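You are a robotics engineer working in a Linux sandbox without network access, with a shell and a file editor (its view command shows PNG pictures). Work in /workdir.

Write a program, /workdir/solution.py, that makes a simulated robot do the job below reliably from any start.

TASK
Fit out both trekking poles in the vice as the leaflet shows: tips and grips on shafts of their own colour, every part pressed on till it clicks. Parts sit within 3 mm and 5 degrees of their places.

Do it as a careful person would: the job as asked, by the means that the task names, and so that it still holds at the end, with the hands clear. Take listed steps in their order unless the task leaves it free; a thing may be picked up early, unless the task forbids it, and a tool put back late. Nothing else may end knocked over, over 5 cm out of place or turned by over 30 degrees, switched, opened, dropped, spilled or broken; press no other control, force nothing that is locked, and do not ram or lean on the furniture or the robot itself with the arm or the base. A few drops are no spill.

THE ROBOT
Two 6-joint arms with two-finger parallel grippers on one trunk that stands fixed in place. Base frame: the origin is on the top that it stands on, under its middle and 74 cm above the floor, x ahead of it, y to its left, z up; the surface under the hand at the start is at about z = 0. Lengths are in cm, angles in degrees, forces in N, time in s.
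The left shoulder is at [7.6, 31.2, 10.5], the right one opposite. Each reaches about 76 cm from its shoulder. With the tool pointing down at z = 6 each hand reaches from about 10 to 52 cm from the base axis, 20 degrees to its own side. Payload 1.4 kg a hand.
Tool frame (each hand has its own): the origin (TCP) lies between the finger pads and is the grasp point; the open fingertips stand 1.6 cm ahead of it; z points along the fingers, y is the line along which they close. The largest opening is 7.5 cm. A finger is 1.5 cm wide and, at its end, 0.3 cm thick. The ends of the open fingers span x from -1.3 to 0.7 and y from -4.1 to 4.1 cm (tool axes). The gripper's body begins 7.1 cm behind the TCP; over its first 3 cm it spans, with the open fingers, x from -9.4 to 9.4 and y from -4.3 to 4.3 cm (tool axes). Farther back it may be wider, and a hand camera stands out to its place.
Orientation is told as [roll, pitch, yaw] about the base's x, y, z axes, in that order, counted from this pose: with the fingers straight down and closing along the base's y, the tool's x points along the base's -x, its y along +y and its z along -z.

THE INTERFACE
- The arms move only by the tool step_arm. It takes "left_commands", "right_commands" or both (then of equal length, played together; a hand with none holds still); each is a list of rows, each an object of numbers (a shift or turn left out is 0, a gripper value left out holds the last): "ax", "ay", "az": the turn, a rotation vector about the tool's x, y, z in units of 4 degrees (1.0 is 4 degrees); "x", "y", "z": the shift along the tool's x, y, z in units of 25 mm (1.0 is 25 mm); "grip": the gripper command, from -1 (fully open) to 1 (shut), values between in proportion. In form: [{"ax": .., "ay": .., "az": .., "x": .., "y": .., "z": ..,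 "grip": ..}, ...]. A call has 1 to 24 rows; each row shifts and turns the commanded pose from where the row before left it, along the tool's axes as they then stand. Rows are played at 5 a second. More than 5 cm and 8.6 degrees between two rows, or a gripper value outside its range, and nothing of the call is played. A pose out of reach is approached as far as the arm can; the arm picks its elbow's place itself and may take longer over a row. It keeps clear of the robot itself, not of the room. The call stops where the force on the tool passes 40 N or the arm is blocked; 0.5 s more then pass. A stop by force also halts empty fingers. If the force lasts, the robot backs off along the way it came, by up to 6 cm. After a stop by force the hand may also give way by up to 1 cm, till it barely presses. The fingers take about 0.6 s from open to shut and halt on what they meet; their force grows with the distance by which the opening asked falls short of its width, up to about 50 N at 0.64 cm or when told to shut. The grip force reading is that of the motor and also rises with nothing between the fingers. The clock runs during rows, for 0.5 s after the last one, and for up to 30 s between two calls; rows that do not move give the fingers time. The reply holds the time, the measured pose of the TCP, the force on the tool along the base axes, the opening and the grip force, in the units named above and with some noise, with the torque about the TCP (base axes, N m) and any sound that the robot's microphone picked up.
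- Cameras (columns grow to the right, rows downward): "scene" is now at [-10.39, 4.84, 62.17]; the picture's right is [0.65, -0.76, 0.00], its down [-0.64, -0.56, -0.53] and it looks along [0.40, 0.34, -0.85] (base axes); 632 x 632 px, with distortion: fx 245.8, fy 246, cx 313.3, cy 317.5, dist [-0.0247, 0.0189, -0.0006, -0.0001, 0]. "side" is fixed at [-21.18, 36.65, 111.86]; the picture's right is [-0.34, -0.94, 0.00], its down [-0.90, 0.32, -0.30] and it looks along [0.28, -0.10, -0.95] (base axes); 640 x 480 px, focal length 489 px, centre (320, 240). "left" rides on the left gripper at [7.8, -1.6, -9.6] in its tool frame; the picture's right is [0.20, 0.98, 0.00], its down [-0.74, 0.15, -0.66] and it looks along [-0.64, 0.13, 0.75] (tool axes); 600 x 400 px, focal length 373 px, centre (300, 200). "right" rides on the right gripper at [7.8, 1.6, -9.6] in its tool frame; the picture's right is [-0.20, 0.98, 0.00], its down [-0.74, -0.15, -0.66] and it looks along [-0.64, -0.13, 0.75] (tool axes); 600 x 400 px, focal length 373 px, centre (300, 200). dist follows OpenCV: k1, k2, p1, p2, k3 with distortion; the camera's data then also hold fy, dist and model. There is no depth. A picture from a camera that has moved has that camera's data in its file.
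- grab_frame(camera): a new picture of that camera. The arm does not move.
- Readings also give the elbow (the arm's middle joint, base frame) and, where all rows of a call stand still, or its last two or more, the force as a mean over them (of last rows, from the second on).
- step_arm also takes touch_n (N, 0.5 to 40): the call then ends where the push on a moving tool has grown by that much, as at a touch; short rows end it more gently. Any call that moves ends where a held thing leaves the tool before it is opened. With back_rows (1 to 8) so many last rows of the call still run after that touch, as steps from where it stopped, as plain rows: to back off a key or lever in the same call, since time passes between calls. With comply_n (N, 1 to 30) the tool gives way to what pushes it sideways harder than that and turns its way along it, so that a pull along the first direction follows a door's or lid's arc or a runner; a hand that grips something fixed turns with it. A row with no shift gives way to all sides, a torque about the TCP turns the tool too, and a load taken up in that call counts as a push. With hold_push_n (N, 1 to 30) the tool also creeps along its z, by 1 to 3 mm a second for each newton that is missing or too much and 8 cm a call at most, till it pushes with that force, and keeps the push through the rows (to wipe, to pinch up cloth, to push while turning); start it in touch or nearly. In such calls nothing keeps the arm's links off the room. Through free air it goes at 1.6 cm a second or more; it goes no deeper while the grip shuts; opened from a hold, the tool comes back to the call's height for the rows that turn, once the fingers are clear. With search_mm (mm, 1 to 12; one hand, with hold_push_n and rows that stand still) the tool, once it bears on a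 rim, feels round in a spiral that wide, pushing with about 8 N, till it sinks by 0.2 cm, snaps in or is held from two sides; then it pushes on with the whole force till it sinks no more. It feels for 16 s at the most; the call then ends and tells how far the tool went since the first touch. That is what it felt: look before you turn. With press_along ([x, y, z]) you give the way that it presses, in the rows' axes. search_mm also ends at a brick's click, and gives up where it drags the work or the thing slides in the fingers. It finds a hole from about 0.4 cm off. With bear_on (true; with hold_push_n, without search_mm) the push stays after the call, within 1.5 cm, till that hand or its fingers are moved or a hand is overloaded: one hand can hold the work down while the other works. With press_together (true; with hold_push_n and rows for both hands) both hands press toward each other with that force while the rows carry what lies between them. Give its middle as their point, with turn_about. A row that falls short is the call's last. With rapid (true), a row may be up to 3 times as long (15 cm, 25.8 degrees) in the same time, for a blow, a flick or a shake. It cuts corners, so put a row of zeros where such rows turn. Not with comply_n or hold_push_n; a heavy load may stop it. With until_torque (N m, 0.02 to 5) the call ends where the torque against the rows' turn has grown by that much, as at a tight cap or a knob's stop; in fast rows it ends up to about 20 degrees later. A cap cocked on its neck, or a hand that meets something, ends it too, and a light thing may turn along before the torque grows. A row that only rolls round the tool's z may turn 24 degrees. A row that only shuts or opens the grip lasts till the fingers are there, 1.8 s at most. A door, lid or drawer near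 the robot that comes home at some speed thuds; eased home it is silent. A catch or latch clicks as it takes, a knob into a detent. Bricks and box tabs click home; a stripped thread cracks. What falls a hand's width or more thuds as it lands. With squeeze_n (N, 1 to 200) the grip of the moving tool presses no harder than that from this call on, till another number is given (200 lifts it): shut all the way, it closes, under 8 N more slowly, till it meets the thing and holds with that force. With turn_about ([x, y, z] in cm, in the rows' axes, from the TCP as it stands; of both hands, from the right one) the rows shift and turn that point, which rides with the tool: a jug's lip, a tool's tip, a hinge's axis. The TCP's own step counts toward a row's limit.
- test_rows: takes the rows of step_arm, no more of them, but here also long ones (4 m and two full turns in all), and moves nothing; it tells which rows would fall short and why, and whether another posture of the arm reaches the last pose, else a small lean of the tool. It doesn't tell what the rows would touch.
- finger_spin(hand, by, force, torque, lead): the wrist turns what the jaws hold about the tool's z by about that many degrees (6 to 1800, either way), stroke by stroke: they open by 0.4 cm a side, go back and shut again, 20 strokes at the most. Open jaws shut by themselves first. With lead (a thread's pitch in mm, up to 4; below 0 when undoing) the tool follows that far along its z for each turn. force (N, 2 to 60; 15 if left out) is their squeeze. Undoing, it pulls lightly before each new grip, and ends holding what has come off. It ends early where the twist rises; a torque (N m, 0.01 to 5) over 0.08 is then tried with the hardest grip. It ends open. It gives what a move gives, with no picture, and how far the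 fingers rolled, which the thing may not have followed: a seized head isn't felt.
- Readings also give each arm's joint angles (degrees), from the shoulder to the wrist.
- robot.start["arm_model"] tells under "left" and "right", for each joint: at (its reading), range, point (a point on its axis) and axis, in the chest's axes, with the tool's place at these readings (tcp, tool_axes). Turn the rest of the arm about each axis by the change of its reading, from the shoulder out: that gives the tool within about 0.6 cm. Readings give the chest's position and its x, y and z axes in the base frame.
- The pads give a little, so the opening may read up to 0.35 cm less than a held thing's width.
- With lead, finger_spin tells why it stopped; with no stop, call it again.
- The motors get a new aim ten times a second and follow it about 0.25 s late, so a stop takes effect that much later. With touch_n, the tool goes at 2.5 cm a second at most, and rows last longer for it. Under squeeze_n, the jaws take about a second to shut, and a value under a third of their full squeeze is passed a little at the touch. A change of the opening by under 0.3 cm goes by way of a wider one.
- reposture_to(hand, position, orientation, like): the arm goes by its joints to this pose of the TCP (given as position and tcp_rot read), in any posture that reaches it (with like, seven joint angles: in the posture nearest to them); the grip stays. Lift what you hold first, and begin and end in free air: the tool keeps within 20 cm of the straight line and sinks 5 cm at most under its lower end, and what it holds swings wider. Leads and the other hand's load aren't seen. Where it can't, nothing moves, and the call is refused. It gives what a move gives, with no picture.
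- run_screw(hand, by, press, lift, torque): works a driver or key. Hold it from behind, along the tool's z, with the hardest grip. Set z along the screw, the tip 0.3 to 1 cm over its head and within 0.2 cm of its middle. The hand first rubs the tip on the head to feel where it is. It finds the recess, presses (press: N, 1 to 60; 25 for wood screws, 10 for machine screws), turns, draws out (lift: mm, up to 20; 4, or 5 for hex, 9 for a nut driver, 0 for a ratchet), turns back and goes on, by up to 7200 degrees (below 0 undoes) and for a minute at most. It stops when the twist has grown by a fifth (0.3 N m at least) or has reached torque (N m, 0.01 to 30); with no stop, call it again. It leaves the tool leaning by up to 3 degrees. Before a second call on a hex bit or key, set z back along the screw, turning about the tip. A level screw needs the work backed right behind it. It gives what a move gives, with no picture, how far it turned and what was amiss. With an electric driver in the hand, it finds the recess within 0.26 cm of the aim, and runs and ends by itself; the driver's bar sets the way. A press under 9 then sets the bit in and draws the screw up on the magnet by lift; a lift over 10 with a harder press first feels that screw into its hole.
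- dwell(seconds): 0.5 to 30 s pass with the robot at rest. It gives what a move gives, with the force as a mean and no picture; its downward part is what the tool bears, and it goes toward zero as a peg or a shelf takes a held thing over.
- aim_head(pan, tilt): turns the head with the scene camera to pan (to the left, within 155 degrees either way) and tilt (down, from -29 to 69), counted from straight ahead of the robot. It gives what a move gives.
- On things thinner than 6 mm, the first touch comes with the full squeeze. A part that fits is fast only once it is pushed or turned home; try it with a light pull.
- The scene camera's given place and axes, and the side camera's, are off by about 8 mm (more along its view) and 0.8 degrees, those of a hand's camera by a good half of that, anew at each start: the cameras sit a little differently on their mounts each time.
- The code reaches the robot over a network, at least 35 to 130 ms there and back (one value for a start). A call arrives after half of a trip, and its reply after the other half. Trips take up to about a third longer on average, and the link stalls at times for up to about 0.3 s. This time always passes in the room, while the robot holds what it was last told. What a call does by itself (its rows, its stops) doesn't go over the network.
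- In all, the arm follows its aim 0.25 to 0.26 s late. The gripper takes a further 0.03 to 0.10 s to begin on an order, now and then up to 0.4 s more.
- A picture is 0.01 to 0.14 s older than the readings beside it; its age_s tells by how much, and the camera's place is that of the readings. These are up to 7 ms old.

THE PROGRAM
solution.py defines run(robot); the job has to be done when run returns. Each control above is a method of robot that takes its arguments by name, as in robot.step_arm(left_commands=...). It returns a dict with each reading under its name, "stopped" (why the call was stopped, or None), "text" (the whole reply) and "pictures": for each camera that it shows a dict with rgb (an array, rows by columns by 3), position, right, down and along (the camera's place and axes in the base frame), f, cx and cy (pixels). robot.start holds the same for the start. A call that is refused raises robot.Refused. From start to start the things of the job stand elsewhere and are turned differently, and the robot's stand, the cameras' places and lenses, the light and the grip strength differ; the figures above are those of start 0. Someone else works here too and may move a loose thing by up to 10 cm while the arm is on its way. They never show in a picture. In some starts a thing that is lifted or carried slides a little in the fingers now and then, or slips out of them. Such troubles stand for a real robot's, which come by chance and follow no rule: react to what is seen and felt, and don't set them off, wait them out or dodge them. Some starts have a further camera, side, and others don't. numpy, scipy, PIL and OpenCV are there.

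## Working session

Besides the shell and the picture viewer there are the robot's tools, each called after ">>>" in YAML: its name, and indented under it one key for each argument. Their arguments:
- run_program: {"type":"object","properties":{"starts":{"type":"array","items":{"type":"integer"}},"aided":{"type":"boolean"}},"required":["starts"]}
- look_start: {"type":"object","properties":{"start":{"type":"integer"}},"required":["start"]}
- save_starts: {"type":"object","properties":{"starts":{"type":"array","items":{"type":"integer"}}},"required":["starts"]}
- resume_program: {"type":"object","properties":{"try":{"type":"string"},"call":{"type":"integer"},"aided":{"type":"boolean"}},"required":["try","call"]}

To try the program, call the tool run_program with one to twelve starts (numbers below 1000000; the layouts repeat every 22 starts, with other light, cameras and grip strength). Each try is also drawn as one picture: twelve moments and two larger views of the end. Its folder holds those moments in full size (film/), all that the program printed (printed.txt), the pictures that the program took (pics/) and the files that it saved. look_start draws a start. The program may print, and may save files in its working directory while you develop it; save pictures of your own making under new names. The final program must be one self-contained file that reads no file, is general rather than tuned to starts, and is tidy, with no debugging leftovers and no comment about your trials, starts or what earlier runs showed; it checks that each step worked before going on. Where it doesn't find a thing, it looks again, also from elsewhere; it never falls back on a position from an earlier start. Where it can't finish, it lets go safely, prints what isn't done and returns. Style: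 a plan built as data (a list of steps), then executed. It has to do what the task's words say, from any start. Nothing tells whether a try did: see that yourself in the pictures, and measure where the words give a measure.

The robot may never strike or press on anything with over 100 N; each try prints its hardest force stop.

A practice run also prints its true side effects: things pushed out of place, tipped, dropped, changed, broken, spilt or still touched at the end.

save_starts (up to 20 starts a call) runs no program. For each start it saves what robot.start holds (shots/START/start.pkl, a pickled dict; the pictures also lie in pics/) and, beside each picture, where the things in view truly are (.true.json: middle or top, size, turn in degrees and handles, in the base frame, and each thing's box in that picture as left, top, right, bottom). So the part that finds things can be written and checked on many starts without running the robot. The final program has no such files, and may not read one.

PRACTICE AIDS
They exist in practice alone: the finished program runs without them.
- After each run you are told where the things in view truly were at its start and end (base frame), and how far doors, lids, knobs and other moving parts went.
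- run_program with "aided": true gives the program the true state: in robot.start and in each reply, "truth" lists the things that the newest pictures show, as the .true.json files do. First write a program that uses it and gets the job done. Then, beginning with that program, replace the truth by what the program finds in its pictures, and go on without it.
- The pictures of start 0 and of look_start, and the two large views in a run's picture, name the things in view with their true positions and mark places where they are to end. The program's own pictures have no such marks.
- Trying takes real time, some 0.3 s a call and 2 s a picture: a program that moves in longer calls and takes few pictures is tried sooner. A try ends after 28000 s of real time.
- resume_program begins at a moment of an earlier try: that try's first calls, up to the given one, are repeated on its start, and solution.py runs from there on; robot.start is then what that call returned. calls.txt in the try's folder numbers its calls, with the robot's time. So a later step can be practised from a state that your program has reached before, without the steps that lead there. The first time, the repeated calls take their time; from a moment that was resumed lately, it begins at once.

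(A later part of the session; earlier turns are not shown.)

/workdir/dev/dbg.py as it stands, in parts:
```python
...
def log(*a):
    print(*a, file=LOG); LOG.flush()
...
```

```bash
cd /workdir; cat > dev/sum.sh <<'EOF'
#!/bin/bash
# short story of a run: everything but the single calls and good fits
grep -vE '^  #|^route|^    pic[0-9]+ .* ok |^press|^measure|refused|^TROUBLE|evidence$' $1/log.txt | sed -E 's/ +/ /g; s/array//g' | cut -c1-${2:-170}
EOF
chmod +x dev/sum.sh; dev/sum.sh runs/014_start15 | head -120
```

```text
spot vice True [ 17. -18.]
spot leaflet True [ 41. -29.5]
spot red True [25. 16.]
spot blue True [ 5.5 -51. ]
take red tip
choose red tip left aim 0 lean -0 hold 2.9 twist -105
choose red tip left aim 0 lean -0 hold 2.9 twist -105
 BELIEF red tip [22.17 13.61 7.49] foot 3.91 tilt 0.6 TRUE ([21.5, 13.9, 7.6], 1, [3.9, 11.2])
mount red tip
 BELIEF red tip [16.66 -3.74 9.24] foot 5.66 tilt 0.9 TRUE ([16.1, -3.5, 9.4], 2, [5.7, 13.0])
take blue tip
choose blue tip right aim 0 lean -0 hold 2.9 twist -112
choose blue tip right aim 0 lean -0 hold 2.9 twist -105
 pic22 part [0. 0. 0. 0. 0. 0.] FAILED 0.64 n=140 
 BELIEF blue tip [ 3.35 -46.97 7.53] foot 3.95 tilt 0.4 TRUE ([3.2, -46.4, 7.6], 0, [4.0, 11.3])
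mount blue tip
 BELIEF blue tip [ 16.48 -21.6 9.37] foot 5.79 tilt 0.2 TRUE ([16.0, -21.5, 9.4], 0, [5.8, 13.0])
take red basket
choose red basket left aim 0 lean -0 hold 2.1 twist 70
choose red basket left aim 0 lean -0 hold 2.1 twist 70
 BELIEF red basket [28.37 18.77 4.54] foot 3.74 tilt 1.4 TRUE ([28.0, 19.0, 4.6], 1, [3.7, 5.4])
mount red basket
 pic36 part [0. 0. 0. 0. 0. 0.] FAILED 0.79 n=87 
 pic37 part [0. 0. 0. 0. 0. 0.] FAILED 0.80 n=86 
 pic38 part [0. 0. 0. 0. 0. 0.] FAILED 0.76 n=87 
 BELIEF red basket [16.34 -3.68 7.8 ] foot 7.00 tilt 0.5 TRUE ([16.0, -3.5, 7.8], 1, [6.9, 8.7])
take blue basket
choose blue basket right aim 0 lean -0 hold 2.1 twist 35
choose blue basket right aim 0 lean -0 hold 2.1 twist 35
 pic45 part [0. 0. 0. 0. 0. 0.] FAILED 0.31 n=100 
 BELIEF blue basket [ 9.5 -52.13 4.82] foot 4.02 tilt 1.3 TRUE ([9.3, -51.6, 4.8], 2, [3.9, 5.7])
mount blue basket
 pic47 part [0. 0. 0. 0. 0. 0.] FAILED 0.81 n=97 
 pic48 part [0. 0. 0. 0. 0. 0.] FAILED 0.79 n=97 
 BELIEF blue basket [ 16.32 -21.64 7.88] foot 7.08 tilt 0.2 TRUE ([16.0, -21.5, 7.9], 1, [7.0, 8.7])
take red foot
choose red foot right aim 0 lean 20 hold 3.1 twist -0
choose red foot right aim 0 lean 20 hold 3.1 twist -0
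lose red foot
red foot: it is not where it should be
recover red foot
take red foot
seek red foot
examine red foot 17
 pic53 vice [ 0. -0. 0. 0. -0. 0.] FAILED 1.00 n=13 
 pic53 blue [0. 0. 0. 0. 0. 0.] FAILED 0.00 n=0 
patches [([16.45, 1.81, 1.63]), ([22.92, 15.51, 1. ]), ([15.73, 17.57, 2.93])]
examine red foot 10.240534514818037
 pic55 blue [-0. -0. 0. 0. 0. -0.] FAILED 0.00 n=0 
patches [([16.43, 1.38, 0.22]), ([23.01, 16.4 , 1. ]), ([ 21.05, -10.05, 3.2 ])]
 pic56 part [-0. -0. 0. -0. -0. -0.] FAILED 0.70 n=23 
 pic56 part [0. 0. 0. 0. 0. 0.] FAILED 0.62 n=26 
 BELIEF red foot [16.14 2.08 2.01] foot 3.82 tilt 176.8 TRUE ([21.4, 16.4, 2.8], 0, [1.0, 4.6])
choose red foot left aim 2 lean -130 hold 1.9 twist 14
 pic57 part [ 0. -0. 0. -0. -0. -0.] FAILED 0.20 n=90 
red foot: the arm was stopped: stopped in row 3 (left hand): the force on the tool passed its limit at 45 N (the readings are from after the stop); the commanded pose is 
recover red foot
take red foot
 pic58 part [ 0. -0. 0. 0. 0. -0.] FAILED 0.61 n=44 
lose red foot
seek red foot
examine red foot 17
 pic59 blue [0. 0. 0. 0. 0. 0.] FAILED 0.00 n=0 
patches [([16.46, 1. , 0.16]), ([22.68, 15.75, 1. ]), ([20.21, -9.05, 3.2 ])]
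examine red foot 8.773219112906641
 pic61 blue [-0. -0. 0. 0. -0. -0.] FAILED 0.00 n=0 
patches [([15.17, 1.53, 2.22]), ([23.24, 15.58, 1. ])]
 pic62 part [0. 0. 0. 0. 0. 0.] FAILED 0.13 n=61 
 BELIEF red foot [15.27 2.31 3.29] foot 3.00 tilt 80.7 TRUE ([21.4, 16.4, 2.8], 0, [1.0, 4.6])
red foot: no hand can get at it
recover red foot
take red foot
 pic63 part [ 0. -0. 0. 0. -0. 0.] FAILED 0.64 n=36 
lose red foot
seek red foot
examine red foot 17
 pic64 blue [-0. -0. 0. 0. 0. -0.] FAILED 0.00 n=0 
patches [([16.51, 0.94, 0.15]), ([22.73, 15.93, 1. ]), ([20.29, -8.91, 3.2 ])]
examine red foot 8.758841075369869
 pic66 blue [-0. 0. 0. 0. 0. 0.] FAILED 0.00 n=0 
patches [([15.43, 1.44, 1.82]), ([23.3 , 15.52, 1. ])]
 pic67 part [0. 0. 0. 0. 0. 0.] FAILED 0.26 n=57 
 BELIEF red foot [15.44 1.78 2.83] foot 2.63 tilt 83.6 TRUE ([21.4, 16.4, 2.8], 0, [1.0, 4.6])
red foot: no hand can get at it
recover red foot
take red foot
red foot: no hand can get at it
recover red foot
take red foot
red foot: no hand can get at it
recover red foot
take red foot
red foot: no hand can get at it
recover red foot
take red foot
red foot: no hand can get at it
recover red foot
take red foot
red foot: no hand can get at it
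recover red foot
take red foot
red foot: no hand can get at it
recover red foot
take red foot
red foot: no hand can get at it
recover red foot
take red foot
red foot: no hand can get at it
Could not fit the red foot: no hand can get at it.
Not done: fit the red foot, fit the blue foot, fit the red grip, fit the blue grip, fit the red cap, fit the blue cap, take the hands clear
real time 860.6714735031128
```

```bash
cd /workdir && ls && ls src dev runs && wc -l src/*.py dev/dbg.py && cat src/p1*.py src/p2*.py src/p3*.py
```

```text
dev
pics
runs
shots
solution.py
src
start0
dev:
base.py
bundle.py
calfinger.py
calworld.py
coarse.py
crop.py
dbg.py
ed.py
errfit.py
errs.py
fake.py
finger.pkl
kin_check.py
layouts.pkl
ld.py
look0.py
m0.png
m1.png
ov.py
ov2.py
refit.py
shapes0.py
sheet.py
shots.py
show.py
src_v1
src_v2
sum.sh
t_belief.py
t_body.py
t_coarse.py
t_crop.py
t_find.py
t_match.py
t_near.py
t_plan.py
t_prof.py
t_self.py
t_self2.py
t_tones.py
t_top.py
tab.py
tones.py
tri.py
vis.py
x1.py
x2.py
x3.py
x4.py
xlib.py
y1.py
y2.py

runs:
002_start1
004_start1
005_start1
006_start16
006_start2
006_start7
006_start8
007_start0
008_start0
009_start0
010_start0
011_start2
012_start0
012_start1
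012_start14
012_start3
013_start10
013_start11
013_start13
013_start15
013_start16
013_start17
013_start18
013_start20
013_start4
013_start5
013_start6
013_start9
014_start10
014_start15
014_start20
014_start9

src:
p1_geometry.py
p2_solids.py
p3_bench.py
p4_pictures.py
p5_belief.py
p5b_stray.py
p6_arm.py
p7_job.py
  177 src/p1_geometry.py
  127 src/p2_solids.py
   92 src/p3_bench.py
  200 src/p4_pictures.py
  160 src/p5_belief.py
   76 src/p5b_stray.py
  220 src/p6_arm.py
  487 src/p7_job.py
   98 dev/dbg.py
 1637 total
"""Fits out the two trekking poles in the vice.

The readings of the arms are too coarse for a press fit, so each picture of a hand camera is matched
against a solid model of the bench. A Kalman filter keeps what the pictures tell: the errors of the
arms, where the vice and the boards stand, and how a part sits in the fingers. A part that has slipped
out, or that cannot be fitted as it is held, is stood up on the table and taken anew.

Lengths are in cm and angles in degrees; rotation vectors are in radians.
"""
import functools
import heapq
import itertools
import math
from dataclasses import dataclass

import cv2
import numpy as np
from scipy.spatial import ConvexHull, cKDTree


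class Trouble(Exception):
    """A step has not worked."""


# ---------------------------------------------------------------- poses, as 4 x 4 matrices

DOWN = np.diag([-1.0, 1.0, -1.0, 1.0])
UP = np.array([0.0, 0.0, 1.0])


def shift(x=0.0, y=0.0, z=0.0):
    T = np.eye(4)
    T[:3, 3] = x, y, z
    return T


def turn(axis, angle):
    i, j = {'x': (1, 2), 'y': (2, 0), 'z': (0, 1)}[axis]
    T = np.eye(4)
    T[i, i] = T[j, j] = math.cos(math.radians(angle))
    T[j, i] = math.sin(math.radians(angle))
    T[i, j] = -T[j, i]
    return T


def standing(x, y, yaw):
    return shift(x, y) @ turn('z', yaw)


def pointing(position, yaw, lean):
    """A tool pose with the fingers down, their tips leaning out toward yaw."""
    return shift(*position) @ turn('z', yaw) @ turn('y', -lean) @ DOWN


def inverse(T):
    U = np.eye(4)
    U[:3, :3] = T[:3, :3].T
    U[:3, 3] = -T[:3, 3] @ T[:3, :3]
    return U


def nudge(T, step):
    """T, shifted by step[:3] and turned about its own origin by step[3:]."""
    U = np.eye(4)
    U[:3, :3] = cv2.Rodrigues(np.array(step[3:], float))[0] @ T[:3, :3]
    U[:3, 3] = T[:3, 3] + step[:3]
    return U


def between(A, B):
    """The step that nudges A onto B."""
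    R = B[:3, :3] @ A[:3, :3].T
    axis = np.array([R[2, 1] - R[1, 2], R[0, 2] - R[2, 0], R[1, 0] - R[0, 1]])
    size = math.sqrt(axis @ axis) + 1e-15
    return np.concatenate([B[:3, 3] - A[:3, 3], axis * math.atan2(size, np.trace(R) - 1) / size])


def apart(A, B):
    """The distance and the angle between two poses."""
    step = between(A, B)
    return np.linalg.norm(step[:3]), math.degrees(np.linalg.norm(step[3:]))


def moved(T, points):
    return np.asarray(points, float) @ T[:3, :3].T + T[:3, 3]


def unit(v):
    return v / (np.linalg.norm(v, axis=-1, keepdims=True) + 1e-12)


def bearing(v):
    return math.degrees(math.atan2(v[1], v[0]))


def wrapped(angle):
    return (angle + 180) % 360 - 180


def respun(T, yaw):
    """T, spun about its own z so that its y lies across the bearing yaw."""
    return T @ turn('z', bearing(turn('z', yaw)[:3, 1] @ T[:3, :3]) - 90)


def tilt_of(T, yaw):
    """How far the z of T is tilted from upright toward the bearing yaw."""
    return math.degrees(math.atan2(T[:3, 2] @ turn('z', yaw)[:3, 0], T[2, 2]))


def grid(*axes):
    return np.array(list(itertools.product(*axes)), float)


def spread(x, y, z, roll, pitch, yaw):
    """Standard deviations of a pose."""
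    return np.r_[x, y, z, np.radians([roll, pitch, yaw])]


# ---------------------------------------------------------------- the arm's joints

class Linkage:
    """The nominal kinematics of one arm."""

    LIMITS = np.array([[-148, 173], [-88, 118], [2, 175], [-88, 88], [2, 178], [-118, 118]], float)
    HOME = np.array([0, 25, 72.5, 82.5, 90, 0], float)
    SHOULDER, UPPER, FORE, DROP, HAND = (2.0, 0, 10.5), 26.4, (24.5, 0, 6.0), 7.4, (4.4, 0, 16.63)

    def __init__(self, side):
        self.sign = 1 if side == 'left' else -1
        self.base = np.array([6.0, 30.0 * self.sign, 0.0])

    def links(self, q):
        """The frames of the column, the upper arm, the forearm, the wrist and the tool."""
        column = shift(*self.base) @ turn('z', -self.sign * q[0])
        upper = column @ shift(*self.SHOULDER) @ turn('y', q[1])
        fore = upper @ shift(z=self.UPPER) @ turn('y', q[2] - 90)
        wrist = fore @ shift(*self.FORE) @ turn('y', q[3] - 90)
        hand = wrist @ shift(z=-self.DROP) @ turn('x', self.sign * (q[4] - 90)) @ turn('z', self.sign * q[5])
        return [column, upper, fore, wrist, hand @ DOWN @ shift(*self.HAND)]

    def joints(self, T):
        """The joint angles for a tool pose, or None where the arm is too short."""
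        wrist = moved(T, np.negative(self.HAND)) - self.base
        swing = bearing(wrist)
        M = turn('z', -swing) @ T @ DOWN
        pitch = math.atan2(M[0, 2], M[2, 2])
        out = math.hypot(wrist[0], wrist[1]) - self.SHOULDER[0] + self.DROP * math.sin(pitch)
        high = wrist[2] - self.SHOULDER[2] + self.DROP * math.cos(pitch)
        span = math.hypot(out, high)
        cos = (self.UPPER ** 2 + span ** 2 - np.dot(self.FORE, self.FORE)) / (2 * self.UPPER * span)
        if abs(cos) > 1:
            return None
        upper = math.atan2(out, high) - math.acos(cos)
        fore = math.atan2(out - self.UPPER * math.sin(upper), high - self.UPPER * math.cos(upper))
        fore += math.atan2(self.FORE[2], self.FORE[0])
        wag = math.asin(np.clip(-M[1, 2], -1, 1))
        return np.degrees([-self.sign * math.radians(swing), upper, fore - upper, pitch + math.pi - fore,
                           math.pi / 2 + self.sign * wag, self.sign * math.atan2(M[1, 0], M[1, 1])])

    def leeway(self, q):
        """How far the joints are from their ends."""
        return -99 if q is None else min((q - self.LIMITS[:, 0]).min(), (self.LIMITS[:, 1] - q).min())

    def play(self, q, errors):
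        """How far the real joints are from their readings: errors[:6] are offsets, errors[6:9] tell the sag."""
        upper, fore, wrist = np.radians(np.cumsum(q[1:4] - (0, 90, 90)))
        moments = [0.3 * self.UPPER * math.sin(upper), 0.2 * (self.FORE[0] * math.cos(fore) + self.FORE[2] * math.sin(fore)),
                   -1.67 * math.sin(wrist)]
        return errors[:6] + np.array([0, *errors[6:9] * np.cumsum(moments[::-1])[::-1], 0, 0])

    def stand(self, errors):
        """How the real arm stands: errors[9:11] tilt it, errors[11:] shift it."""
        return shift(*self.base + errors[11:]) @ turn('x', errors[9]) @ turn('y', errors[10]) @ shift(*-self.base)

    def bent(self, q, errors):
        """The links of the real arm."""
        return list(self.stand(errors) @ self.links(q + self.play(q, errors)))


# ---------------------------------------------------------------- solids

PAINTS = {'table': (228, 196, 146), 'board': (138, 93, 60), 'vice': (107, 113, 117), 'paper': (240, 225, 200),
          'red': (200, 42, 30), 'blue': (42, 82, 145), 'steel': (225, 212, 190), 'black': (42, 40, 37),
          'grey': (92, 90, 84), 'robot': (80, 71, 60)}
PAINT = {name: i for i, name in enumerate(PAINTS)}
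RGB = np.array(list(PAINTS.values()), float)


class Turned:
    """A solid of revolution about z, from knots (radius, height[, paint of the band that follows])."""

    def __init__(self, paint, *knots):
        self.knots = np.array([k[:2] for k in knots], float)
        self.paint = np.array([PAINT[k[2] if len(k) > 2 else paint] for k in knots[:-1]])
        step = np.diff(self.knots, axis=0)
        self.length = np.hypot(*step.T)
        self.normal = np.c_[step[:, 1], -step[:, 0]] / self.length[:, None]
        self.top = self.knots[:, 1].max()
        self.middle = np.array([0, 0, self.top / 2])
        self.bound = np.hypot(self.knots[:, 0], self.knots[:, 1] - self.top / 2).max()
        rings = np.concatenate([np.linspace(a, b, math.ceil(n / 1.2), endpoint=False)
                                for a, b, n in zip(self.knots, self.knots[1:], self.length)])
        self.cloud = np.array([(r * math.cos(a), r * math.sin(a), z)
                               for r, z in rings for a in np.arange(0, 2 * math.pi, 1 / max(r, 0.7))])

    def resting(self, spot, yaw, tilt):
        """The pose tilted toward yaw in which the solid rests on a spot, with its middle right above."""
        T = turn('z', yaw) @ turn('y', tilt) @ shift(*-self.middle)
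        lowest = ((self.knots[:, 1] - self.top / 2) * T[2, 2] - self.knots[:, 0] * abs(T[2, 0])).min()
        return shift(*spot - lowest * UP) @ T

    def width(self, height):
        """The greatest width within a finger's breadth of a height."""
        return 2 * np.hypot(*self.cloud[np.abs(self.cloud[:, 2] - height) < 1.3, :2].T).max()

    def hit(self, eye, rays):
        """Distance, paint and normal where rays from the eye first meet the solid."""
        (r0, z0), (dr, dz) = self.knots[:-1].T, np.diff(self.knots, axis=0).T
        flat = np.abs(dz) < 1e-4
        slope = dr / np.where(flat, 1, dz)
        at_eye, rate = r0 + slope * (eye[2] - z0), slope * rays[:, 2:]
        a = (rays[:, :2] ** 2).sum(1)[:, None] - rate ** 2
        b = (rays[:, :2] @ eye[:2])[:, None] - at_eye * rate
        c = eye[:2] @ eye[:2] - at_eye ** 2
        with np.errstate(invalid='ignore', divide='ignore'):
            t = np.where(flat, (z0 - eye[2]) / rays[:, 2:], (-b - np.sign(dz) * np.sqrt(b * b - a * c)) / a)
            r = np.hypot(eye[0] + t * rays[:, :1], eye[1] + t * rays[:, 1:2])
            share = np.where(flat, (r - r0) / dr, (eye[2] + t * rays[:, 2:] - z0) / dz)
            t = np.where((share >= 0) & (share <= 1) & (t > 0), t, np.inf)
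        band, t = t.argmin(1), t.min(1)
        out = unit(eye[:2] + np.where(np.isfinite(t), t, 0)[:, None] * rays[:, :2])
        return t, self.paint[band], np.c_[out * self.normal[band, :1], self.normal[band, 1]]

    def edges(self, eye, gap):
        """Points and tangents of the outline, the creases and the borders of paints, as the eye sees them."""
        away, facing = math.hypot(eye[0], eye[1]) + 1e-9, math.atan2(eye[1], eye[0])
        with np.errstate(invalid='ignore', divide='ignore'):
            cos = (self.normal * (self.knots[:-1] - [0, eye[2]])).sum(1) / (self.normal[:, 0] * away)
        found = []
        for i in np.flatnonzero(np.abs(cos) < 1):
            n = max(1, round(self.length[i] / gap))
            found += [(i + (k + 0.5) / n, facing + sign * math.acos(cos[i]), 1) for k in range(n) for sign in (-1, 1)]
        for i in range(1, len(self.knots) - 1):
            (r, z), below, above = self.knots[i], self.normal[i - 1], self.normal[i]
            n = max(8, round(2 * math.pi * r / gap))
            angles = 2 * math.pi * (np.arange(n) + 0.5) / n
            view = np.c_[away * np.cos(angles) - r, np.full(n, eye[2] - z)]
            lower, upper = view @ below > 0, view @ above > 0
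            seen = (lower != upper) & (below[0] * above[1] > below[1] * above[0])
            if self.paint[i] != self.paint[i - 1] or below @ above < 0.3:
                seen |= lower & upper
            found += [(i, facing + angle, 0) for angle in angles[seen]]
        place, angle, upright = np.array(found).T
        i = place.astype(int)
        step = self.knots[i + 1] - self.knots[i]
        r, z = (self.knots[i] + (place - i)[:, None] * step).T
        c, s = np.cos(angle), np.sin(angle)
        along = np.where(upright[:, None], np.c_[step[:, 0] * c, step[:, 0] * s, step[:, 1]], np.c_[-s, c, 0 * c])
        return np.c_[r * c, r * s, z], unit(along)


class Block:
    """A convex solid, from its corners."""

    def __init__(self, paint, corners):
        self.corners, self.paint = np.array(corners, float), PAINT[paint]
        hull = ConvexHull(self.corners)
        self.planes = hull.equations
        self.faces = np.unique(self.planes.round(5), axis=0)
        low, high = self.corners.min(0), self.corners.max(0)
        self.middle = (low + high) / 2
        self.bound = np.linalg.norm(self.corners - self.middle, axis=1).max()
        self.ridges = [(*self.corners[np.delete(hull.simplices[f], j)], f, g)
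                       for f, near in enumerate(hull.neighbors) for j, g in enumerate(near)
                       if f < g and self.planes[f, :3] @ self.planes[g, :3] < 0.99999]
        cloud = grid(*(np.linspace(a, b, math.ceil((b - a) / 2) + 1) for a, b in zip(low, high)))
        outer = np.any([self.gap(cloud + step) > 0.3 for step in 2 * np.r_[np.eye(3), -np.eye(3)[:2]]], 0)
        self.cloud = cloud[(self.gap(cloud) < 0.3) & outer]

    def gap(self, points):
        """How far points lie outside, at least."""
        return (self.faces[:, :3] @ points.T + self.faces[:, 3:]).max(0)

    def hit(self, eye, rays):
        rate = rays @ self.planes[:, :3].T
        t = -(self.planes[:, :3] @ eye + self.planes[:, 3]) / np.where(rate == 0, 1e-12, rate)
        enter = np.where(rate < 0, t, -np.inf)
        near, far = enter.max(1), np.where(rate >= 0, t, np.inf).min(1)
        return (np.where((near < far) & (near > 0), near, np.inf), np.full(len(rays), self.paint),
                self.planes[enter.argmax(1), :3])

    def edges(self, eye, gap):
        front = self.planes[:, :3] @ eye + self.planes[:, 3] > 0
        points, along = [], []
        for a, b, f, g in self.ridges:
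            if front[f] != front[g] or (front[f] and self.planes[f, :3] @ self.planes[g, :3] < 0.3):
                n = max(1, round(np.linalg.norm(b - a) / gap / 2))
                points.append(a + np.outer((np.arange(n) + 0.5) / n, b - a))
                along.append(np.tile(unit(b - a), (n, 1)))
        return np.concatenate(points), np.concatenate(along)


def box(paint, xs, ys, zs):
    return Block(paint, grid(xs, ys, zs))


# ---------------------------------------------------------------- what stands on the bench

@dataclass
class Thing:
    shape: object
    frame: str
    at: np.ndarray


COLOURS = ('red', 'blue')
VICE_TOP, BOARD_TOP = 3.2, 1.0
# In the frame of the vice: the table (x0, x1, y0, y1), and points on the walls behind it and at its left end.
TABLE = (-25, 44, -69, 69)
WALLS = np.r_[grid((43,), np.arange(-69, 70, 4), np.arange(4, 42, 4)), grid(np.arange(-30, 43, 4), (68,), np.arange(4, 54, 4))]
STUBS = {('red', 'thin'): 13.5, ('red', 'thick'): 4.5, ('blue', 'thin'): -4.5, ('blue', 'thick'): -13.5}
PEGS = {'tip': (-1, -3), 'basket': (4.5, 3), 'foot': (-2, 3), 'grip': (5.5, -3), 'cap': (-6.8, -0.5)}


def part_shapes(colour):
    return {
        'tip': Turned(colour, (0, 0), (1.13, 0), (1.13, 1.11), (0.8, 1.11), (0.8, 2.74), (0.52, 4.67),
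                      (0.49, 6.59), (0.22, 6.59, 'black'), (0.22, 7.16, 'black'), (0, 7.16)),
        'basket': Turned('black', (0.82, 0), (1.25, 0), (2.51, 0.84), (2.52, 1.22), (1.25, 0.7), (1.25, 1.6),
                         (0.82, 1.6), (0.82, 0)),
        'foot': Turned('grey', (0, 0), (0.92, 0), (1.11, 2.19), (1.27, 2.39), (1.27, 3.32), (1.09, 3.61), (0, 3.61)),
        'grip': Turned(colour, (0, 0), (1.7, 0), (1.83, 0.22), (1.8, 0.66), (1.46, 1.8), (1.5, 3.41), (1.59, 5.93),
                       (1.54, 7.49), (1.4, 9.44), (1.65, 10.99), (0.79, 10.99), (0.79, 11.78), (0.65, 11.9), (0, 11.9)),
        'cap': Turned('black', (0, 0), (1.65, 0), (1.77, 0.24), (1.78, 1.18), (1.56, 1.6), (1.02, 1.86), (0, 2.01))}


def stub_shape(colour, r):
    return Turned(colour, (0, 0), (r + 0.4, 0), (r + 0.4, 0.2), (r, 0.2), (r, 2.57, 'steel'), (r, 4.16, 'steel'),
                  (r - 0.13, 4.31, 'steel'), (0, 4.31))


def peg_place(colour, kind):
    x, y = PEGS[kind]
    return shift(x, y if colour == 'red' else -y, BOARD_TOP)


def bench():
    """All things by name, each in the frame that carries it."""
    leaflet = [(x, y, z) for x, z in ((-9.65, 0), (5, 26.5), (9.65, 0)) for y in (-21, 21)]
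    things = {'vice bar': Thing(box('vice', (-2.37, 2.37), (-17.95, 17.95), (0, VICE_TOP)), 'vice', shift()),
              'leaflet stand': Thing(Block('paper', leaflet), 'leaflet', shift()),
              'head post': Thing(Turned('robot', (0, 0), (5.5, 0), (5.5, 3), (2.7, 4), (2.7, 45), (0, 45)), 'base', shift())}
    for (colour, size), y in STUBS.items():
        things[f'{colour} {size} stub'] = Thing(stub_shape(colour, 0.59 if size == 'thin' else 0.89), 'vice', shift(0, y, VICE_TOP))
    for colour in COLOURS:
        things[f'{colour} board'] = Thing(box('board', (-9.44, 9.44), (-6.42, 6.42), (0, BOARD_TOP)), colour, shift())
        for kind, shape in part_shapes(colour).items():
            things[f'{colour} {kind}'] = Thing(shape, colour, peg_place(colour, kind))
    return things


class Body:
    """The solids of one arm."""

    # sections of a finger: z, front x, back x, inner y, outer y
    FINGER = [(1.58, 0.69, -0.53, 0, 0.28), (-1.03, 0.67, -2.76, 0.065, 0.755), (-4.35, 0.7, -5.84, 0.305, 2.11),
              (-6.2, 0.9, -8.7, 0.4, 2.3)]

    def __init__(self, sign):
        self.fingers = []
        for way in (1, -1):
            rings = [[(x, way * y, s[0]) for x in s[1:3] for y in s[3:]] for s in self.FINGER]
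            self.fingers += [(Block('robot', a + b), way) for a, b in zip(rings, rings[1:])]
        self.rail = box('robot', (-9.4, 0.95), (-4.3, 4.3), (-10, -6.2))
        stalk = np.r_[grid((-1.5,), (-0.5, 0.5), (-14, -13)), grid((8,), (-0.5, 0.5), (-11, -10)) - (0, 1.7 * sign, 0)]
        self.hand = [self.rail, box('robot', (-7.4, -1.4), (-3, 3), (-20, -10)), Block('robot', stalk),
                     box('robot', (6.9, 10.1), (-1.4 - 1.75 * sign, 1.4 - 1.75 * sign), (-12.1, -8.9))]
        self.column = Turned('robot', (0, 0), (4.1, 0), (4.1, 14), (0, 14))
        self.links = {'upper': Block('robot', np.r_[grid((-1.2, 1.2), (-3.4, 3.4), (-3, 29.4)), grid((-3, 3), (-3.4, 3.4), (-1.2, 27.6))]),
                      'fore': box('robot', (-3.3, 27.5), (-4, 4), (1.5, 9))}
        self.plate = box('robot', (2.5, 9.5), np.add((-9.8, 9.8), 30 * sign), (0, 0.6))
        self.socket = box('robot', (3, 9), np.add((-6.7, 6.7), 30 * sign), (0, 6))
        # points on what the hand may meet of its own arm, by link
        self.own = {'base': np.r_[self.socket.cloud, self.plate.cloud], 'column': self.column.cloud,
                    'upper': grid((0.5,), np.linspace(-4, 4, 5), np.arange(0, 25, 1.5))}
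        self.corners = np.concatenate([block.corners for block in self.hand])
        self.tips = grid(self.FINGER[0][1:3], (0,), self.FINGER[0][:1])

    def finger_solids(self, tool, opening):
        return [(block, tool @ shift(y=way * opening / 2)) for block, way in self.fingers]

    def solids(self, links, opening):
        """All of the arm, fingers first, as (shape, pose)."""
        parts = {'base': [self.plate, self.socket], 'column': [self.column], 'tool': self.hand,
                 **{name: [block] for name, block in self.links.items()}}
        return self.finger_solids(links['tool'], opening) + [(shape, links[name]) for name in parts for shape in parts[name]]
```

```bash
cd /workdir && cat src/p4*.py src/p5_*.py
```

```text
# ---------------------------------------------------------------- pictures

TONE = np.array([[0.3, 0.3, 0.3], [0.71, 0.0, -0.71], [0.41, -0.82, 0.41]], np.float32)
# How bright a round part (first row) and what lies behind it may be: the hand shades neither, the one or the other.
LIGHTS = np.array([[1.0, 0.4, 1.15], [1.0, 0.8, 0.5]])


def tone(rgb):
    """Log brightness and two log colour ratios; differences of these do not depend on the light."""
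    return np.log(np.asarray(rgb, np.float32) + 14) @ TONE.T


def sample(image, uv):
    where = (uv - 0.5).astype(np.float32).reshape(len(uv), -1, 2)
    return cv2.remap(image, where, None, cv2.INTER_LINEAR, borderMode=cv2.BORDER_REPLICATE).reshape(*uv.shape[:-1], -1)


def likeness(step, wants):
    """1 where a step of tone is one of those wanted, 0 where there is none or another."""
    best, whole = 0, (step * step).sum(-1)
    for want in np.moveaxis(np.float32(wants), -2, 0):
        size = np.maximum((want * want).sum(-1), 0.03)
        gain = (step * want).sum(-1) / size
        across = np.maximum(whole - gain * gain * size, 0) / (size * np.maximum(gain, 0.6) ** 2 + 0.02)
        best = np.maximum(best, np.clip(gain / 0.6, 0, 1) * np.clip(1 - 1.6 * across, 0, 1))
    return best


def keep(table, rows):
    return {key: column[rows] for key, column in table.items()}


def cast(solids, eye, rays):
    """What rays meet among solids [(shape, pose)] and the table: distance, index, paint and shaded colour."""
    depth = np.where(rays[:, 2] < -1e-3, -eye[2] / np.minimum(rays[:, 2], -1e-3), 1e4)
    who, paint, rise = np.full(len(rays), -1), np.zeros(len(rays), int), np.ones(len(rays))
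    for index, (shape, T) in enumerate(solids):
        to = moved(T, shape.middle) - eye
        near = np.flatnonzero(to @ to - (rays @ to) ** 2 < shape.bound ** 2)
        if len(near):
            t, paints, normals = shape.hit(moved(inverse(T), eye), rays[near] @ T[:3, :3])
            first = t < depth[near]
            near = near[first]
            depth[near], who[near], paint[near], rise[near] = t[first], index, paints[first], normals[first] @ T[2, :3]
    return depth, who, paint, RGB[paint] * (0.75 + 0.25 * rise[:, None])


class Picture:
    """A picture with its lens. Poses of cameras have x to the right, y down and z along the view."""

    def __init__(self, reply, name):
        shot, self.camera = reply['pictures'][name], f'{name} camera'
        self.rgb = cv2.GaussianBlur(shot['rgb'].astype(np.float32), (0, 0), 0.6)
        self.tones, self.blurred = tone(self.rgb), {}
        self.size = np.array(self.rgb.shape[1::-1])
        self.focal, self.centre = np.array([shot['f'], shot.get('fy', shot['f'])]), np.array([shot['cx'], shot['cy']])
        self.distortion = shot.get('dist', np.zeros(5))
        self.given = shift(*shot['position'])
        u, _, vt = np.linalg.svd(np.c_[shot['right'], shot['down'], shot['along']])
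        self.given[:3, :3] = u @ vt

    def project(self, camera, points):
        """The pixels of points; those behind the camera fall far outside."""
        X = moved(inverse(camera), points)
        x, y = np.moveaxis(X[..., :2] / np.maximum(X[..., 2:], 1e-3), -1, 0)
        k1, k2, p1, p2, k3 = self.distortion
        r2 = np.minimum(x * x + y * y, 4)
        gain = 1 + r2 * (k1 + r2 * (k2 + r2 * k3))
        x, y = x * gain + 2 * p1 * x * y + p2 * (r2 + 2 * x * x), y * gain + p1 * (r2 + 2 * y * y) + 2 * p2 * x * y
        return np.stack([x, y], -1) * self.focal + self.centre

    def shows(self, uv, border=3):
        return ((uv > border) & (uv < self.size - border)).all(-1)

    def rays(self, camera, uv):
        return unit(np.c_[(uv - self.centre) / self.focal, np.ones(len(uv))]) @ camera[:3, :3].T

    def flow(self, camera, points):
        """How the pixels of points move as these shift and turn about the camera."""
        X = moved(inverse(camera), points)
        J = np.zeros((len(points), 2, 3))
        J[:, 0, 0] = J[:, 1, 1] = 1
        J[:, :, 2] = -X[:, :2] / X[:, 2:]
        J = J * (self.focal / X[:, 2:])[..., None] @ camera[:3, :3].T
        return np.concatenate([J, np.cross((points - camera[:3, 3])[:, None], J)], -1)

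    def outline(self, camera, solids, wanted, spacing=4.0):
        """The edges of the wanted solids that should show, each with its step of tone in the three lights."""
        eye, found = camera[:3, 3], [(np.zeros(0, int), np.zeros((0, 3)), np.zeros((0, 3)))]
        for index in wanted:
            shape, T = solids[index]
            gap = spacing * max(np.linalg.norm(moved(T, shape.middle) - eye), 8) / self.focal[0]
            points, along = shape.edges(moved(inverse(T), eye), gap)
            found.append((np.full(len(points), index), moved(T, points), along @ T[:3, :3].T))
        e = dict(zip(('who', 'point', 'along'), map(np.concatenate, zip(*found))))
        e['uv'] = self.project(camera, e['point'])
        e = keep(e, self.shows(e['uv']))
        e['normal'] = unit(self.project(camera, e['point'] + 0.01 * e['along']) - e['uv'])[:, ::-1] * [1, -1]
        distance = np.linalg.norm(e['point'] - eye, axis=1)
        seen = (cast(solids, eye, unit(e['point'] - eye))[0] > distance - 0.25) & (distance > 8)
        own, tones, paints = np.zeros(len(seen), bool), [], []
        for side in (-1.3, 1.3):
            depth, who, paint, colour = cast(solids, eye, self.rays(camera, e['uv'] + side * e['normal']))
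            mine = who == e['who']
            own |= mine
            seen &= (depth > distance - np.where(mine, 1.2, 0.3)) | (who < 0)
            seen &= mine | (paint != PAINT['robot'])
            tones.append(tone(colour[:, None] * np.where(mine[:, None], *LIGHTS[:, None])[..., None]))
            paints.append(paint)
        e['want'] = tones[1] - tones[0]
        flat = np.array([isinstance(solids[index][0], Block) for index in e['who']], bool)
        e['want'][flat] = e['want'][flat, :1]
        return keep(e, seen & own & (paints[0] != paints[1]) & (np.linalg.norm(e['want'][:, 0], axis=1) > 0.16))

    def agreement(self, edges, uv, blur):
        """How well the edges would match, were they at uv (candidates by edges by 2)."""
        if blur not in self.blurred:
            self.blurred[blur] = cv2.GaussianBlur(self.tones, (0, 0), blur)
        image, off = self.blurred[blur], edges['normal'] * (1.3 * blur + 0.7)
        return likeness(sample(image, uv + off) - sample(image, uv - off), 0.8 * edges['want']).mean(1)

    def locate(self, edges, reach):
        """The offset of each edge along its normal, and how well it matches there."""
        s = np.arange(-2 * reach - 8, 2 * reach + 9) / 2
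        at = edges['uv'][:, None] + s[:, None] * edges['normal'][:, None]
        aside = 0.8 * edges['normal'][:, None, ::-1] * [1, -1]
        rgb = (sample(self.rgb, at + aside) + sample(self.rgb, at - aside)) / 2
        tones, step, s = tone(rgb), rgb[:, 8:] - rgb[:, :-8], s[4:-4]
        slope = ((rgb[:, 5:-3] - rgb[:, 3:-5]) * unit(step)).sum(-1)
        crisp = np.clip(slope / (0.22 * np.linalg.norm(step, axis=-1) + 1), 0, 1)
        match = crisp * likeness(tones[:, 8:] - tones[:, :-8], edges['want'][:, None]) * (np.abs(s) <= reach + 0.5)
        match[:, 1:-1] *= (slope[:, 1:-1] >= slope[:, :-2]) & (slope[:, 1:-1] > slope[:, 2:])
        rows, best = np.arange(len(match)), (match * np.exp(-0.5 * (s / reach) ** 2)).argmax(1).clip(1, len(s) - 2)
        a, b, c = (slope[rows, best + k] for k in (-1, 0, 1))
        return s[best] + np.clip((a - c) / np.minimum(a - 2 * b + c, -1e-6), -1, 1) / 4, match[rows, best]


# ---------------------------------------------------------------- finding things from afar, by their colours

SHADES = {'table': (0, 0, 0), 'board': (-0.62, 0.18, 0.05), 'vice': (-0.5, -0.35, 0.04), 'red': (-0.66, 0.6, 0.44),
          'blue': (-0.58, -0.92, 0.04), 'paper': (0.2, -0.19, 0.03), 'dark': (-1.15, -0.27, 0.05)}
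CELL = 0.5


def shade_maps(tones, table):
    """For each shade a map of where it shows. The shades count from the table's tone, the mode of `table`."""
    wood = table[(table[:, 1] > 0.12) & (table[:, 2] < 0)]
    mode = np.median(wood if len(wood) > 20 else table, 0)
    for _ in range(4):
        near = table[np.linalg.norm((table - mode) * [0.5, 1, 1], axis=1) < 0.09]
        mode = near.mean(0) if len(near) else mode
    off = np.stack([(((tones - mode - np.float32(s)) * np.float32([0.45, 1, 1])) ** 2).sum(-1) for s in SHADES.values()])
    nearest = off.argmin(0)
    return {name: np.float32((nearest == i) & (off[i] < (0.45 if name in COLOURS else 0.17) ** 2))
            for i, name in enumerate(SHADES)}


def stencil(frame, kinds):
    """How a frame with these kinds of parts looks from afar: [(shade, height, points on that level, weight)]."""
    if frame == 'vice':
        along = np.arange(-16, 17, 2)
        return [('vice', 3, grid((-1.8, 1.8), along), 1.5), ('table', 0, grid((7,), along), 0.5),
                ('red', 3.6, grid((0,), (13.5, 4.5)), 0.5), ('blue', 3.6, grid((0,), (-13.5, -4.5)), 0.5)]
    if frame == 'leaflet':
        across = np.arange(-20, 21, 2.5)
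        return ([('paper', z, grid((-9.6 + 0.55 * z,), across), 0.4) for z in (1, 4, 8, 13, 19, 25)]
                + [('table', z, grid((-9.6 + 0.55 * z,), (-22.5, 22.5)), 0.2) for z in (1, 4, 8)]
                + [('table', 0, grid((-11,), across), 1.0)])
    rim = np.r_[grid((-8.7, 8.7), np.arange(-5.7, 6, 1.9)), grid(np.arange(-7, 8, 2), (-5.7, 5.7))]
    marks = {'tip': [(frame, 2.5)], 'basket': [('dark', 2)], 'foot': [], 'cap': [('dark', 2)],
             'grip': [(frame, z) for z in (3, 6, 9, 12)]}
    return ([('board', 1, rim, 2.0), ('board', 1, grid((-4.5, 1.5), (-4, 0, 4)), 0.5), ('table', 0.5, rim * (1.22, 1.32), 1.5)]
            + [(shade, z, peg_place(frame, kind)[None, :2, 3], 0.25) for kind in kinds for shade, z in marks[kind]])


def find(picture, camera, layers, area, yaws):
    """Where in the area (x0, x1, y0, y1) a stencil fits best: x, y, yaw and a score from 0 to 1."""
    pad = math.ceil(max(np.hypot(*points.T).max() for _, _, points, _ in layers) / CELL) + 1
    xs, ys = (np.arange(round(a / CELL) - pad, round(b / CELL) + pad) * CELL for a, b in (area[:2], area[2:]))
    plane = np.stack(np.meshgrid(xs, ys, [0.0], indexing='ij'), -1)[:, :, 0]
    top = picture.project(camera, grid(np.arange(0, 36, 1.5), np.arange(-70, 70, 1.5), (0,)))
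    top = top[picture.shows(top)]
    if len(top) < 20:
        return 0, 0, 0, 0
    shades = shade_maps(picture.tones, sample(picture.tones, top[:, None])[:, 0])
    levels = []
    for shade, z, _, _ in layers:
        uv = np.float32(picture.project(camera, plane + z * UP).clip(-9, 999) - 0.5)
        levels.append(cv2.GaussianBlur(cv2.remap(shades[shade], uv, None, cv2.INTER_LINEAR, borderValue=0.3), (0, 0), 0.9))
    n, m, best = len(xs) - 2 * pad, len(ys) - 2 * pad, (-np.inf,)
    for yaw in yaws:
        score = 0
        for level, (_, _, points, weight) in zip(levels, layers):
            cells = np.rint(points @ turn('z', yaw)[:2, :2].T / CELL).astype(int) + pad
            score = score + weight * np.log(0.2 + 0.8 * sum(level[i:i + n, j:j + m] for i, j in cells) / len(cells))
        i, j = np.unravel_index(score.argmax(), score.shape)
        best = max(best, (score[i, j], xs[i + pad], ys[j + pad], yaw))
    return (*best[1:], math.exp(best[0] / sum(layer[3] for layer in layers)))


# ---------------------------------------------------------------- what is known, and how well

SIDES = ('left', 'right')


class Belief:
    """A Kalman filter over the errors of both arms and the poses of the frames that carry things.

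    The frames 'left' and 'right' are the tools; 'part' carries the part in work.
    """

    SLOTS = {name: slice(6 * i, 6 * i + 6)
             for i, name in enumerate((*SIDES, 'left camera', 'right camera', 'vice', *COLOURS, 'leaflet', 'part'))}
    ERRORS = {'left': slice(54, 68), 'right': slice(68, 82)}
    # A tool strays this much from its arm's model, and strays anew as the joints travel.
    STRAY = spread(0.06, 0.06, 0.06, 0.2, 0.2, 0.2)

    def __init__(self):
        self.things, self.random = bench(), np.random.default_rng(0)
        self.x, self.P, self.rests, self.arms = np.zeros(82), np.zeros((82, 82)), {}, {}

    def add_arm(self, arm):
        self.arms[arm.side], slot = arm, self.ERRORS[arm.side]
        mean = np.array([0, 0.4, 0, 2, 0, 0, 0.05, 0.05, 0.7, 0, -1, 0, 0, 0])
        deviations = np.array([0.4, 0.6, 0.6, 2.3, 1.4, 2.8, 0.1, 0.1, 0.6, 0.5, 0.6, 0.7, 0.7, 0.5])
        # The readings are trimmed to be about right at the arm's home, which ties the shift to the other errors.
        home = lambda errors: arm.linkage.bent(Linkage.HOME, errors)[-1][:3, 3]
        tie = np.eye(14)
        tie[11:, :11] = np.transpose([home(np.zeros(14)) - home(step) for step in np.eye(14)[:11]])
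        self.x[slot], self.P[slot, slot] = tie @ mean, tie @ np.diag(deviations ** 2) @ tie.T
        self.loosen(arm.side, self.STRAY)
        self.attach(f'{arm.side} camera', arm.side, arm.mount, spread(0.45, 0.35, 0.5, 0.4, 0.4, 0.4))

    def loosen(self, frame, deviations):
        slot = self.SLOTS[frame]
        self.P[slot, slot] += np.diag(np.square(deviations))

    def attach(self, frame, parent, rest, deviations):
        """Start a frame afresh, at a pose in its parent."""
        slot = self.SLOTS[frame]
        self.rests[frame] = parent, rest
        self.x[slot] = self.P[slot] = self.P[:, slot] = 0
        self.loosen(frame, deviations)

    def forget_stray(self, side, travel):
        """Allow for the joints of an arm having travelled so many degrees."""
        slot, kept = self.SLOTS[side], 0.95 * math.exp(-travel / 25)
        self.x[slot] *= kept
        self.P[slot] *= kept
        self.P[:, slot] *= kept
        self.loosen(side, self.STRAY * math.sqrt(1 - kept ** 2))

    def links(self, side, q, x=None):
        """The true poses of an arm's links when its joints read q."""
        x = self.x if x is None else x
        links = self.arms[side].linkage.bent(q, x[self.ERRORS[side]])
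        return dict(zip(('column', 'upper', 'fore'), links), tool=nudge(links[-1], x[self.SLOTS[side]]), base=shift())

    def pose(self, name, x=None):
        """The true pose of a thing or a frame."""
        x = self.x if x is None else x
        if name in self.things:
            return self.pose(self.things[name].frame, x) @ self.things[name].at
        if name in self.rests:
            parent, rest = self.rests[name]
            return self.pose(parent, x) @ nudge(rest, x[self.SLOTS[name]])
        return self.links(name, self.arms[name].q, x)['tool'] if name in SIDES else shift()

    def joints_for(self, side, tool):
        """What the joints read when the tool is truly there; None if it cannot get there."""
        linkage, errors = self.arms[side].linkage, self.x[self.ERRORS[side]]
        true = linkage.joints(inverse(linkage.stand(errors)) @ nudge(tool, -self.x[self.SLOTS[side]]))
        if true is None:
            return None
        q = true - linkage.play(true - linkage.play(true, errors), errors)
        return q if linkage.leeway(q) > 0.5 else None

    def solids(self):
        """All things whose place is known, by name, as (shape, pose)."""
        frames = {name: self.pose(name) for name in ('base', *self.rests)}
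        return {name: (thing.shape, frames[thing.frame] @ thing.at) for name, thing in self.things.items() if thing.frame in frames}

    def scenery(self):
        """The things and the arms, by name."""
        return self.solids() | {f'{side} {i}': solid for side, arm in self.arms.items() for i, solid in enumerate(arm.solids(arm.q))}

    def edges(self, picture, frame):
        """The edges that a frame should show, and how their pixels move with it. A tool shows those of its fingers."""
        solids, camera = self.scenery(), self.pose(picture.camera)
        names = [name for name, thing in self.things.items() if thing.frame == frame]
        names += [f'{frame} {i}' for i in (0, 1, 3, 4) if frame in SIDES]
        e = picture.outline(camera, list(solids.values()), [list(solids).index(name) for name in names])
        e['name'] = np.array(list(solids))[e['who']]
        e['flow'] = picture.flow(camera, e['point'])
        return e

    def sway(self, picture, frame):
        """How a frame shifts and turns about the camera with each number of the state."""
        seen = lambda x: inverse(self.pose(picture.camera, x)) @ self.pose(frame, x)
        camera, back = self.pose(picture.camera), inverse(seen(self.x))
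        steps = [camera @ seen(self.x + 1e-4 * step) @ back for step in np.eye(len(self.x))]
        return np.transpose([between(camera, step) for step in steps]) / 1e-4

    def search(self, picture, e, sway, trust):
        """Move the state to where the edges fit best, by sampling what is uncertain about them."""
        values, vectors = np.linalg.eigh(self.P)
        root = vectors * np.sqrt(np.maximum(values, 0)) * trust
        e = keep(e, self.random.permutation(len(e['uv']))[:200])
        _, sizes, ways = np.linalg.svd(e['flow'].reshape(-1, 6) @ sway @ root, full_matrices=False)
        sizes = sizes[:6] / math.sqrt(len(e['uv']))
        if sizes[0] < 2.5:
            return
        root = root @ ways[:6].T
        pixels = e['flow'].reshape(-1, 6) @ sway @ root
        mean, cov, count = np.zeros(6), np.eye(6), int(np.clip(np.prod(1 + sizes / 4) * 12, 500, 20000))
        for blur in (5, 4, 3, 2.5, 1.5):
            tries = self.random.multivariate_normal(mean, cov, count)
            score = picture.agreement(e, e['uv'] + (tries @ pixels.T).reshape(count, -1, 2), blur)
            best = tries[np.argsort(0.004 * (tries ** 2).sum(1) - score)[:30]]
            mean, cov, count = best.mean(0), np.cov(best.T) * 1.6, max(500, count // 4)
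        self.x = self.x + root @ best[:10].mean(0)

    def fit(self, picture, frame, least=0.55):
        """Learn from the edges of a frame. Returns the share that matches, by thing; nothing if they do not fit."""
        before, sway = self.x, self.sway(picture, frame)
        for stage, reach in enumerate((None, None, 6, 4, 3, 2)):
            e = self.edges(picture, frame)
            if len(e['uv']) < 25:
                break
            if reach is None:
                self.search(picture, e, sway, 0.3 ** stage)
                continue
            offset, match = picture.locate(e, reach)
            J = np.einsum('ni,nij->nj', e['normal'], e['flow']) @ sway
            weight = match / (1 + (2 * offset / reach) ** 2) ** 2 / 4
            told = J.T @ (J * weight[:, None])
            P = self.P @ np.linalg.inv(np.eye(len(told)) + told @ self.P)
            self.x = before + P @ (J.T @ (weight * offset) + told @ (self.x - before))
        else:
            good = (match > 0.3) & (np.abs(offset) < 1.8)
            if good.mean() >= least:
                self.P = (P + P.T) / 2
                return {name: good[e['name'] == name].mean() for name in set(e['name'])}
        self.x = before
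        return {}

    def settle(self, picture, part, guesses, least=0.55):
        """Put a part at the best fit from guesses (parent, pose, deviations), the likeliest first. Returns whether one fits."""
        thing = self.things[part]
        states = [(0, self.x, self.P, self.rests, thing.frame, thing.at)]
        for rank, guess in enumerate(guesses):
            self.x, self.P, self.rests = (item.copy() for item in states[0][1:4])
            self.attach('part', *guess)
            thing.frame, thing.at = 'part', shift()
            share = self.fit(picture, 'part', least).get(part, 0)
            states.append((share - 0.03 * rank, self.x, self.P, self.rests, thing.frame, thing.at))
        share, self.x, self.P, self.rests, thing.frame, thing.at = max(states, key=lambda state: state[0])
        return share > 0
```

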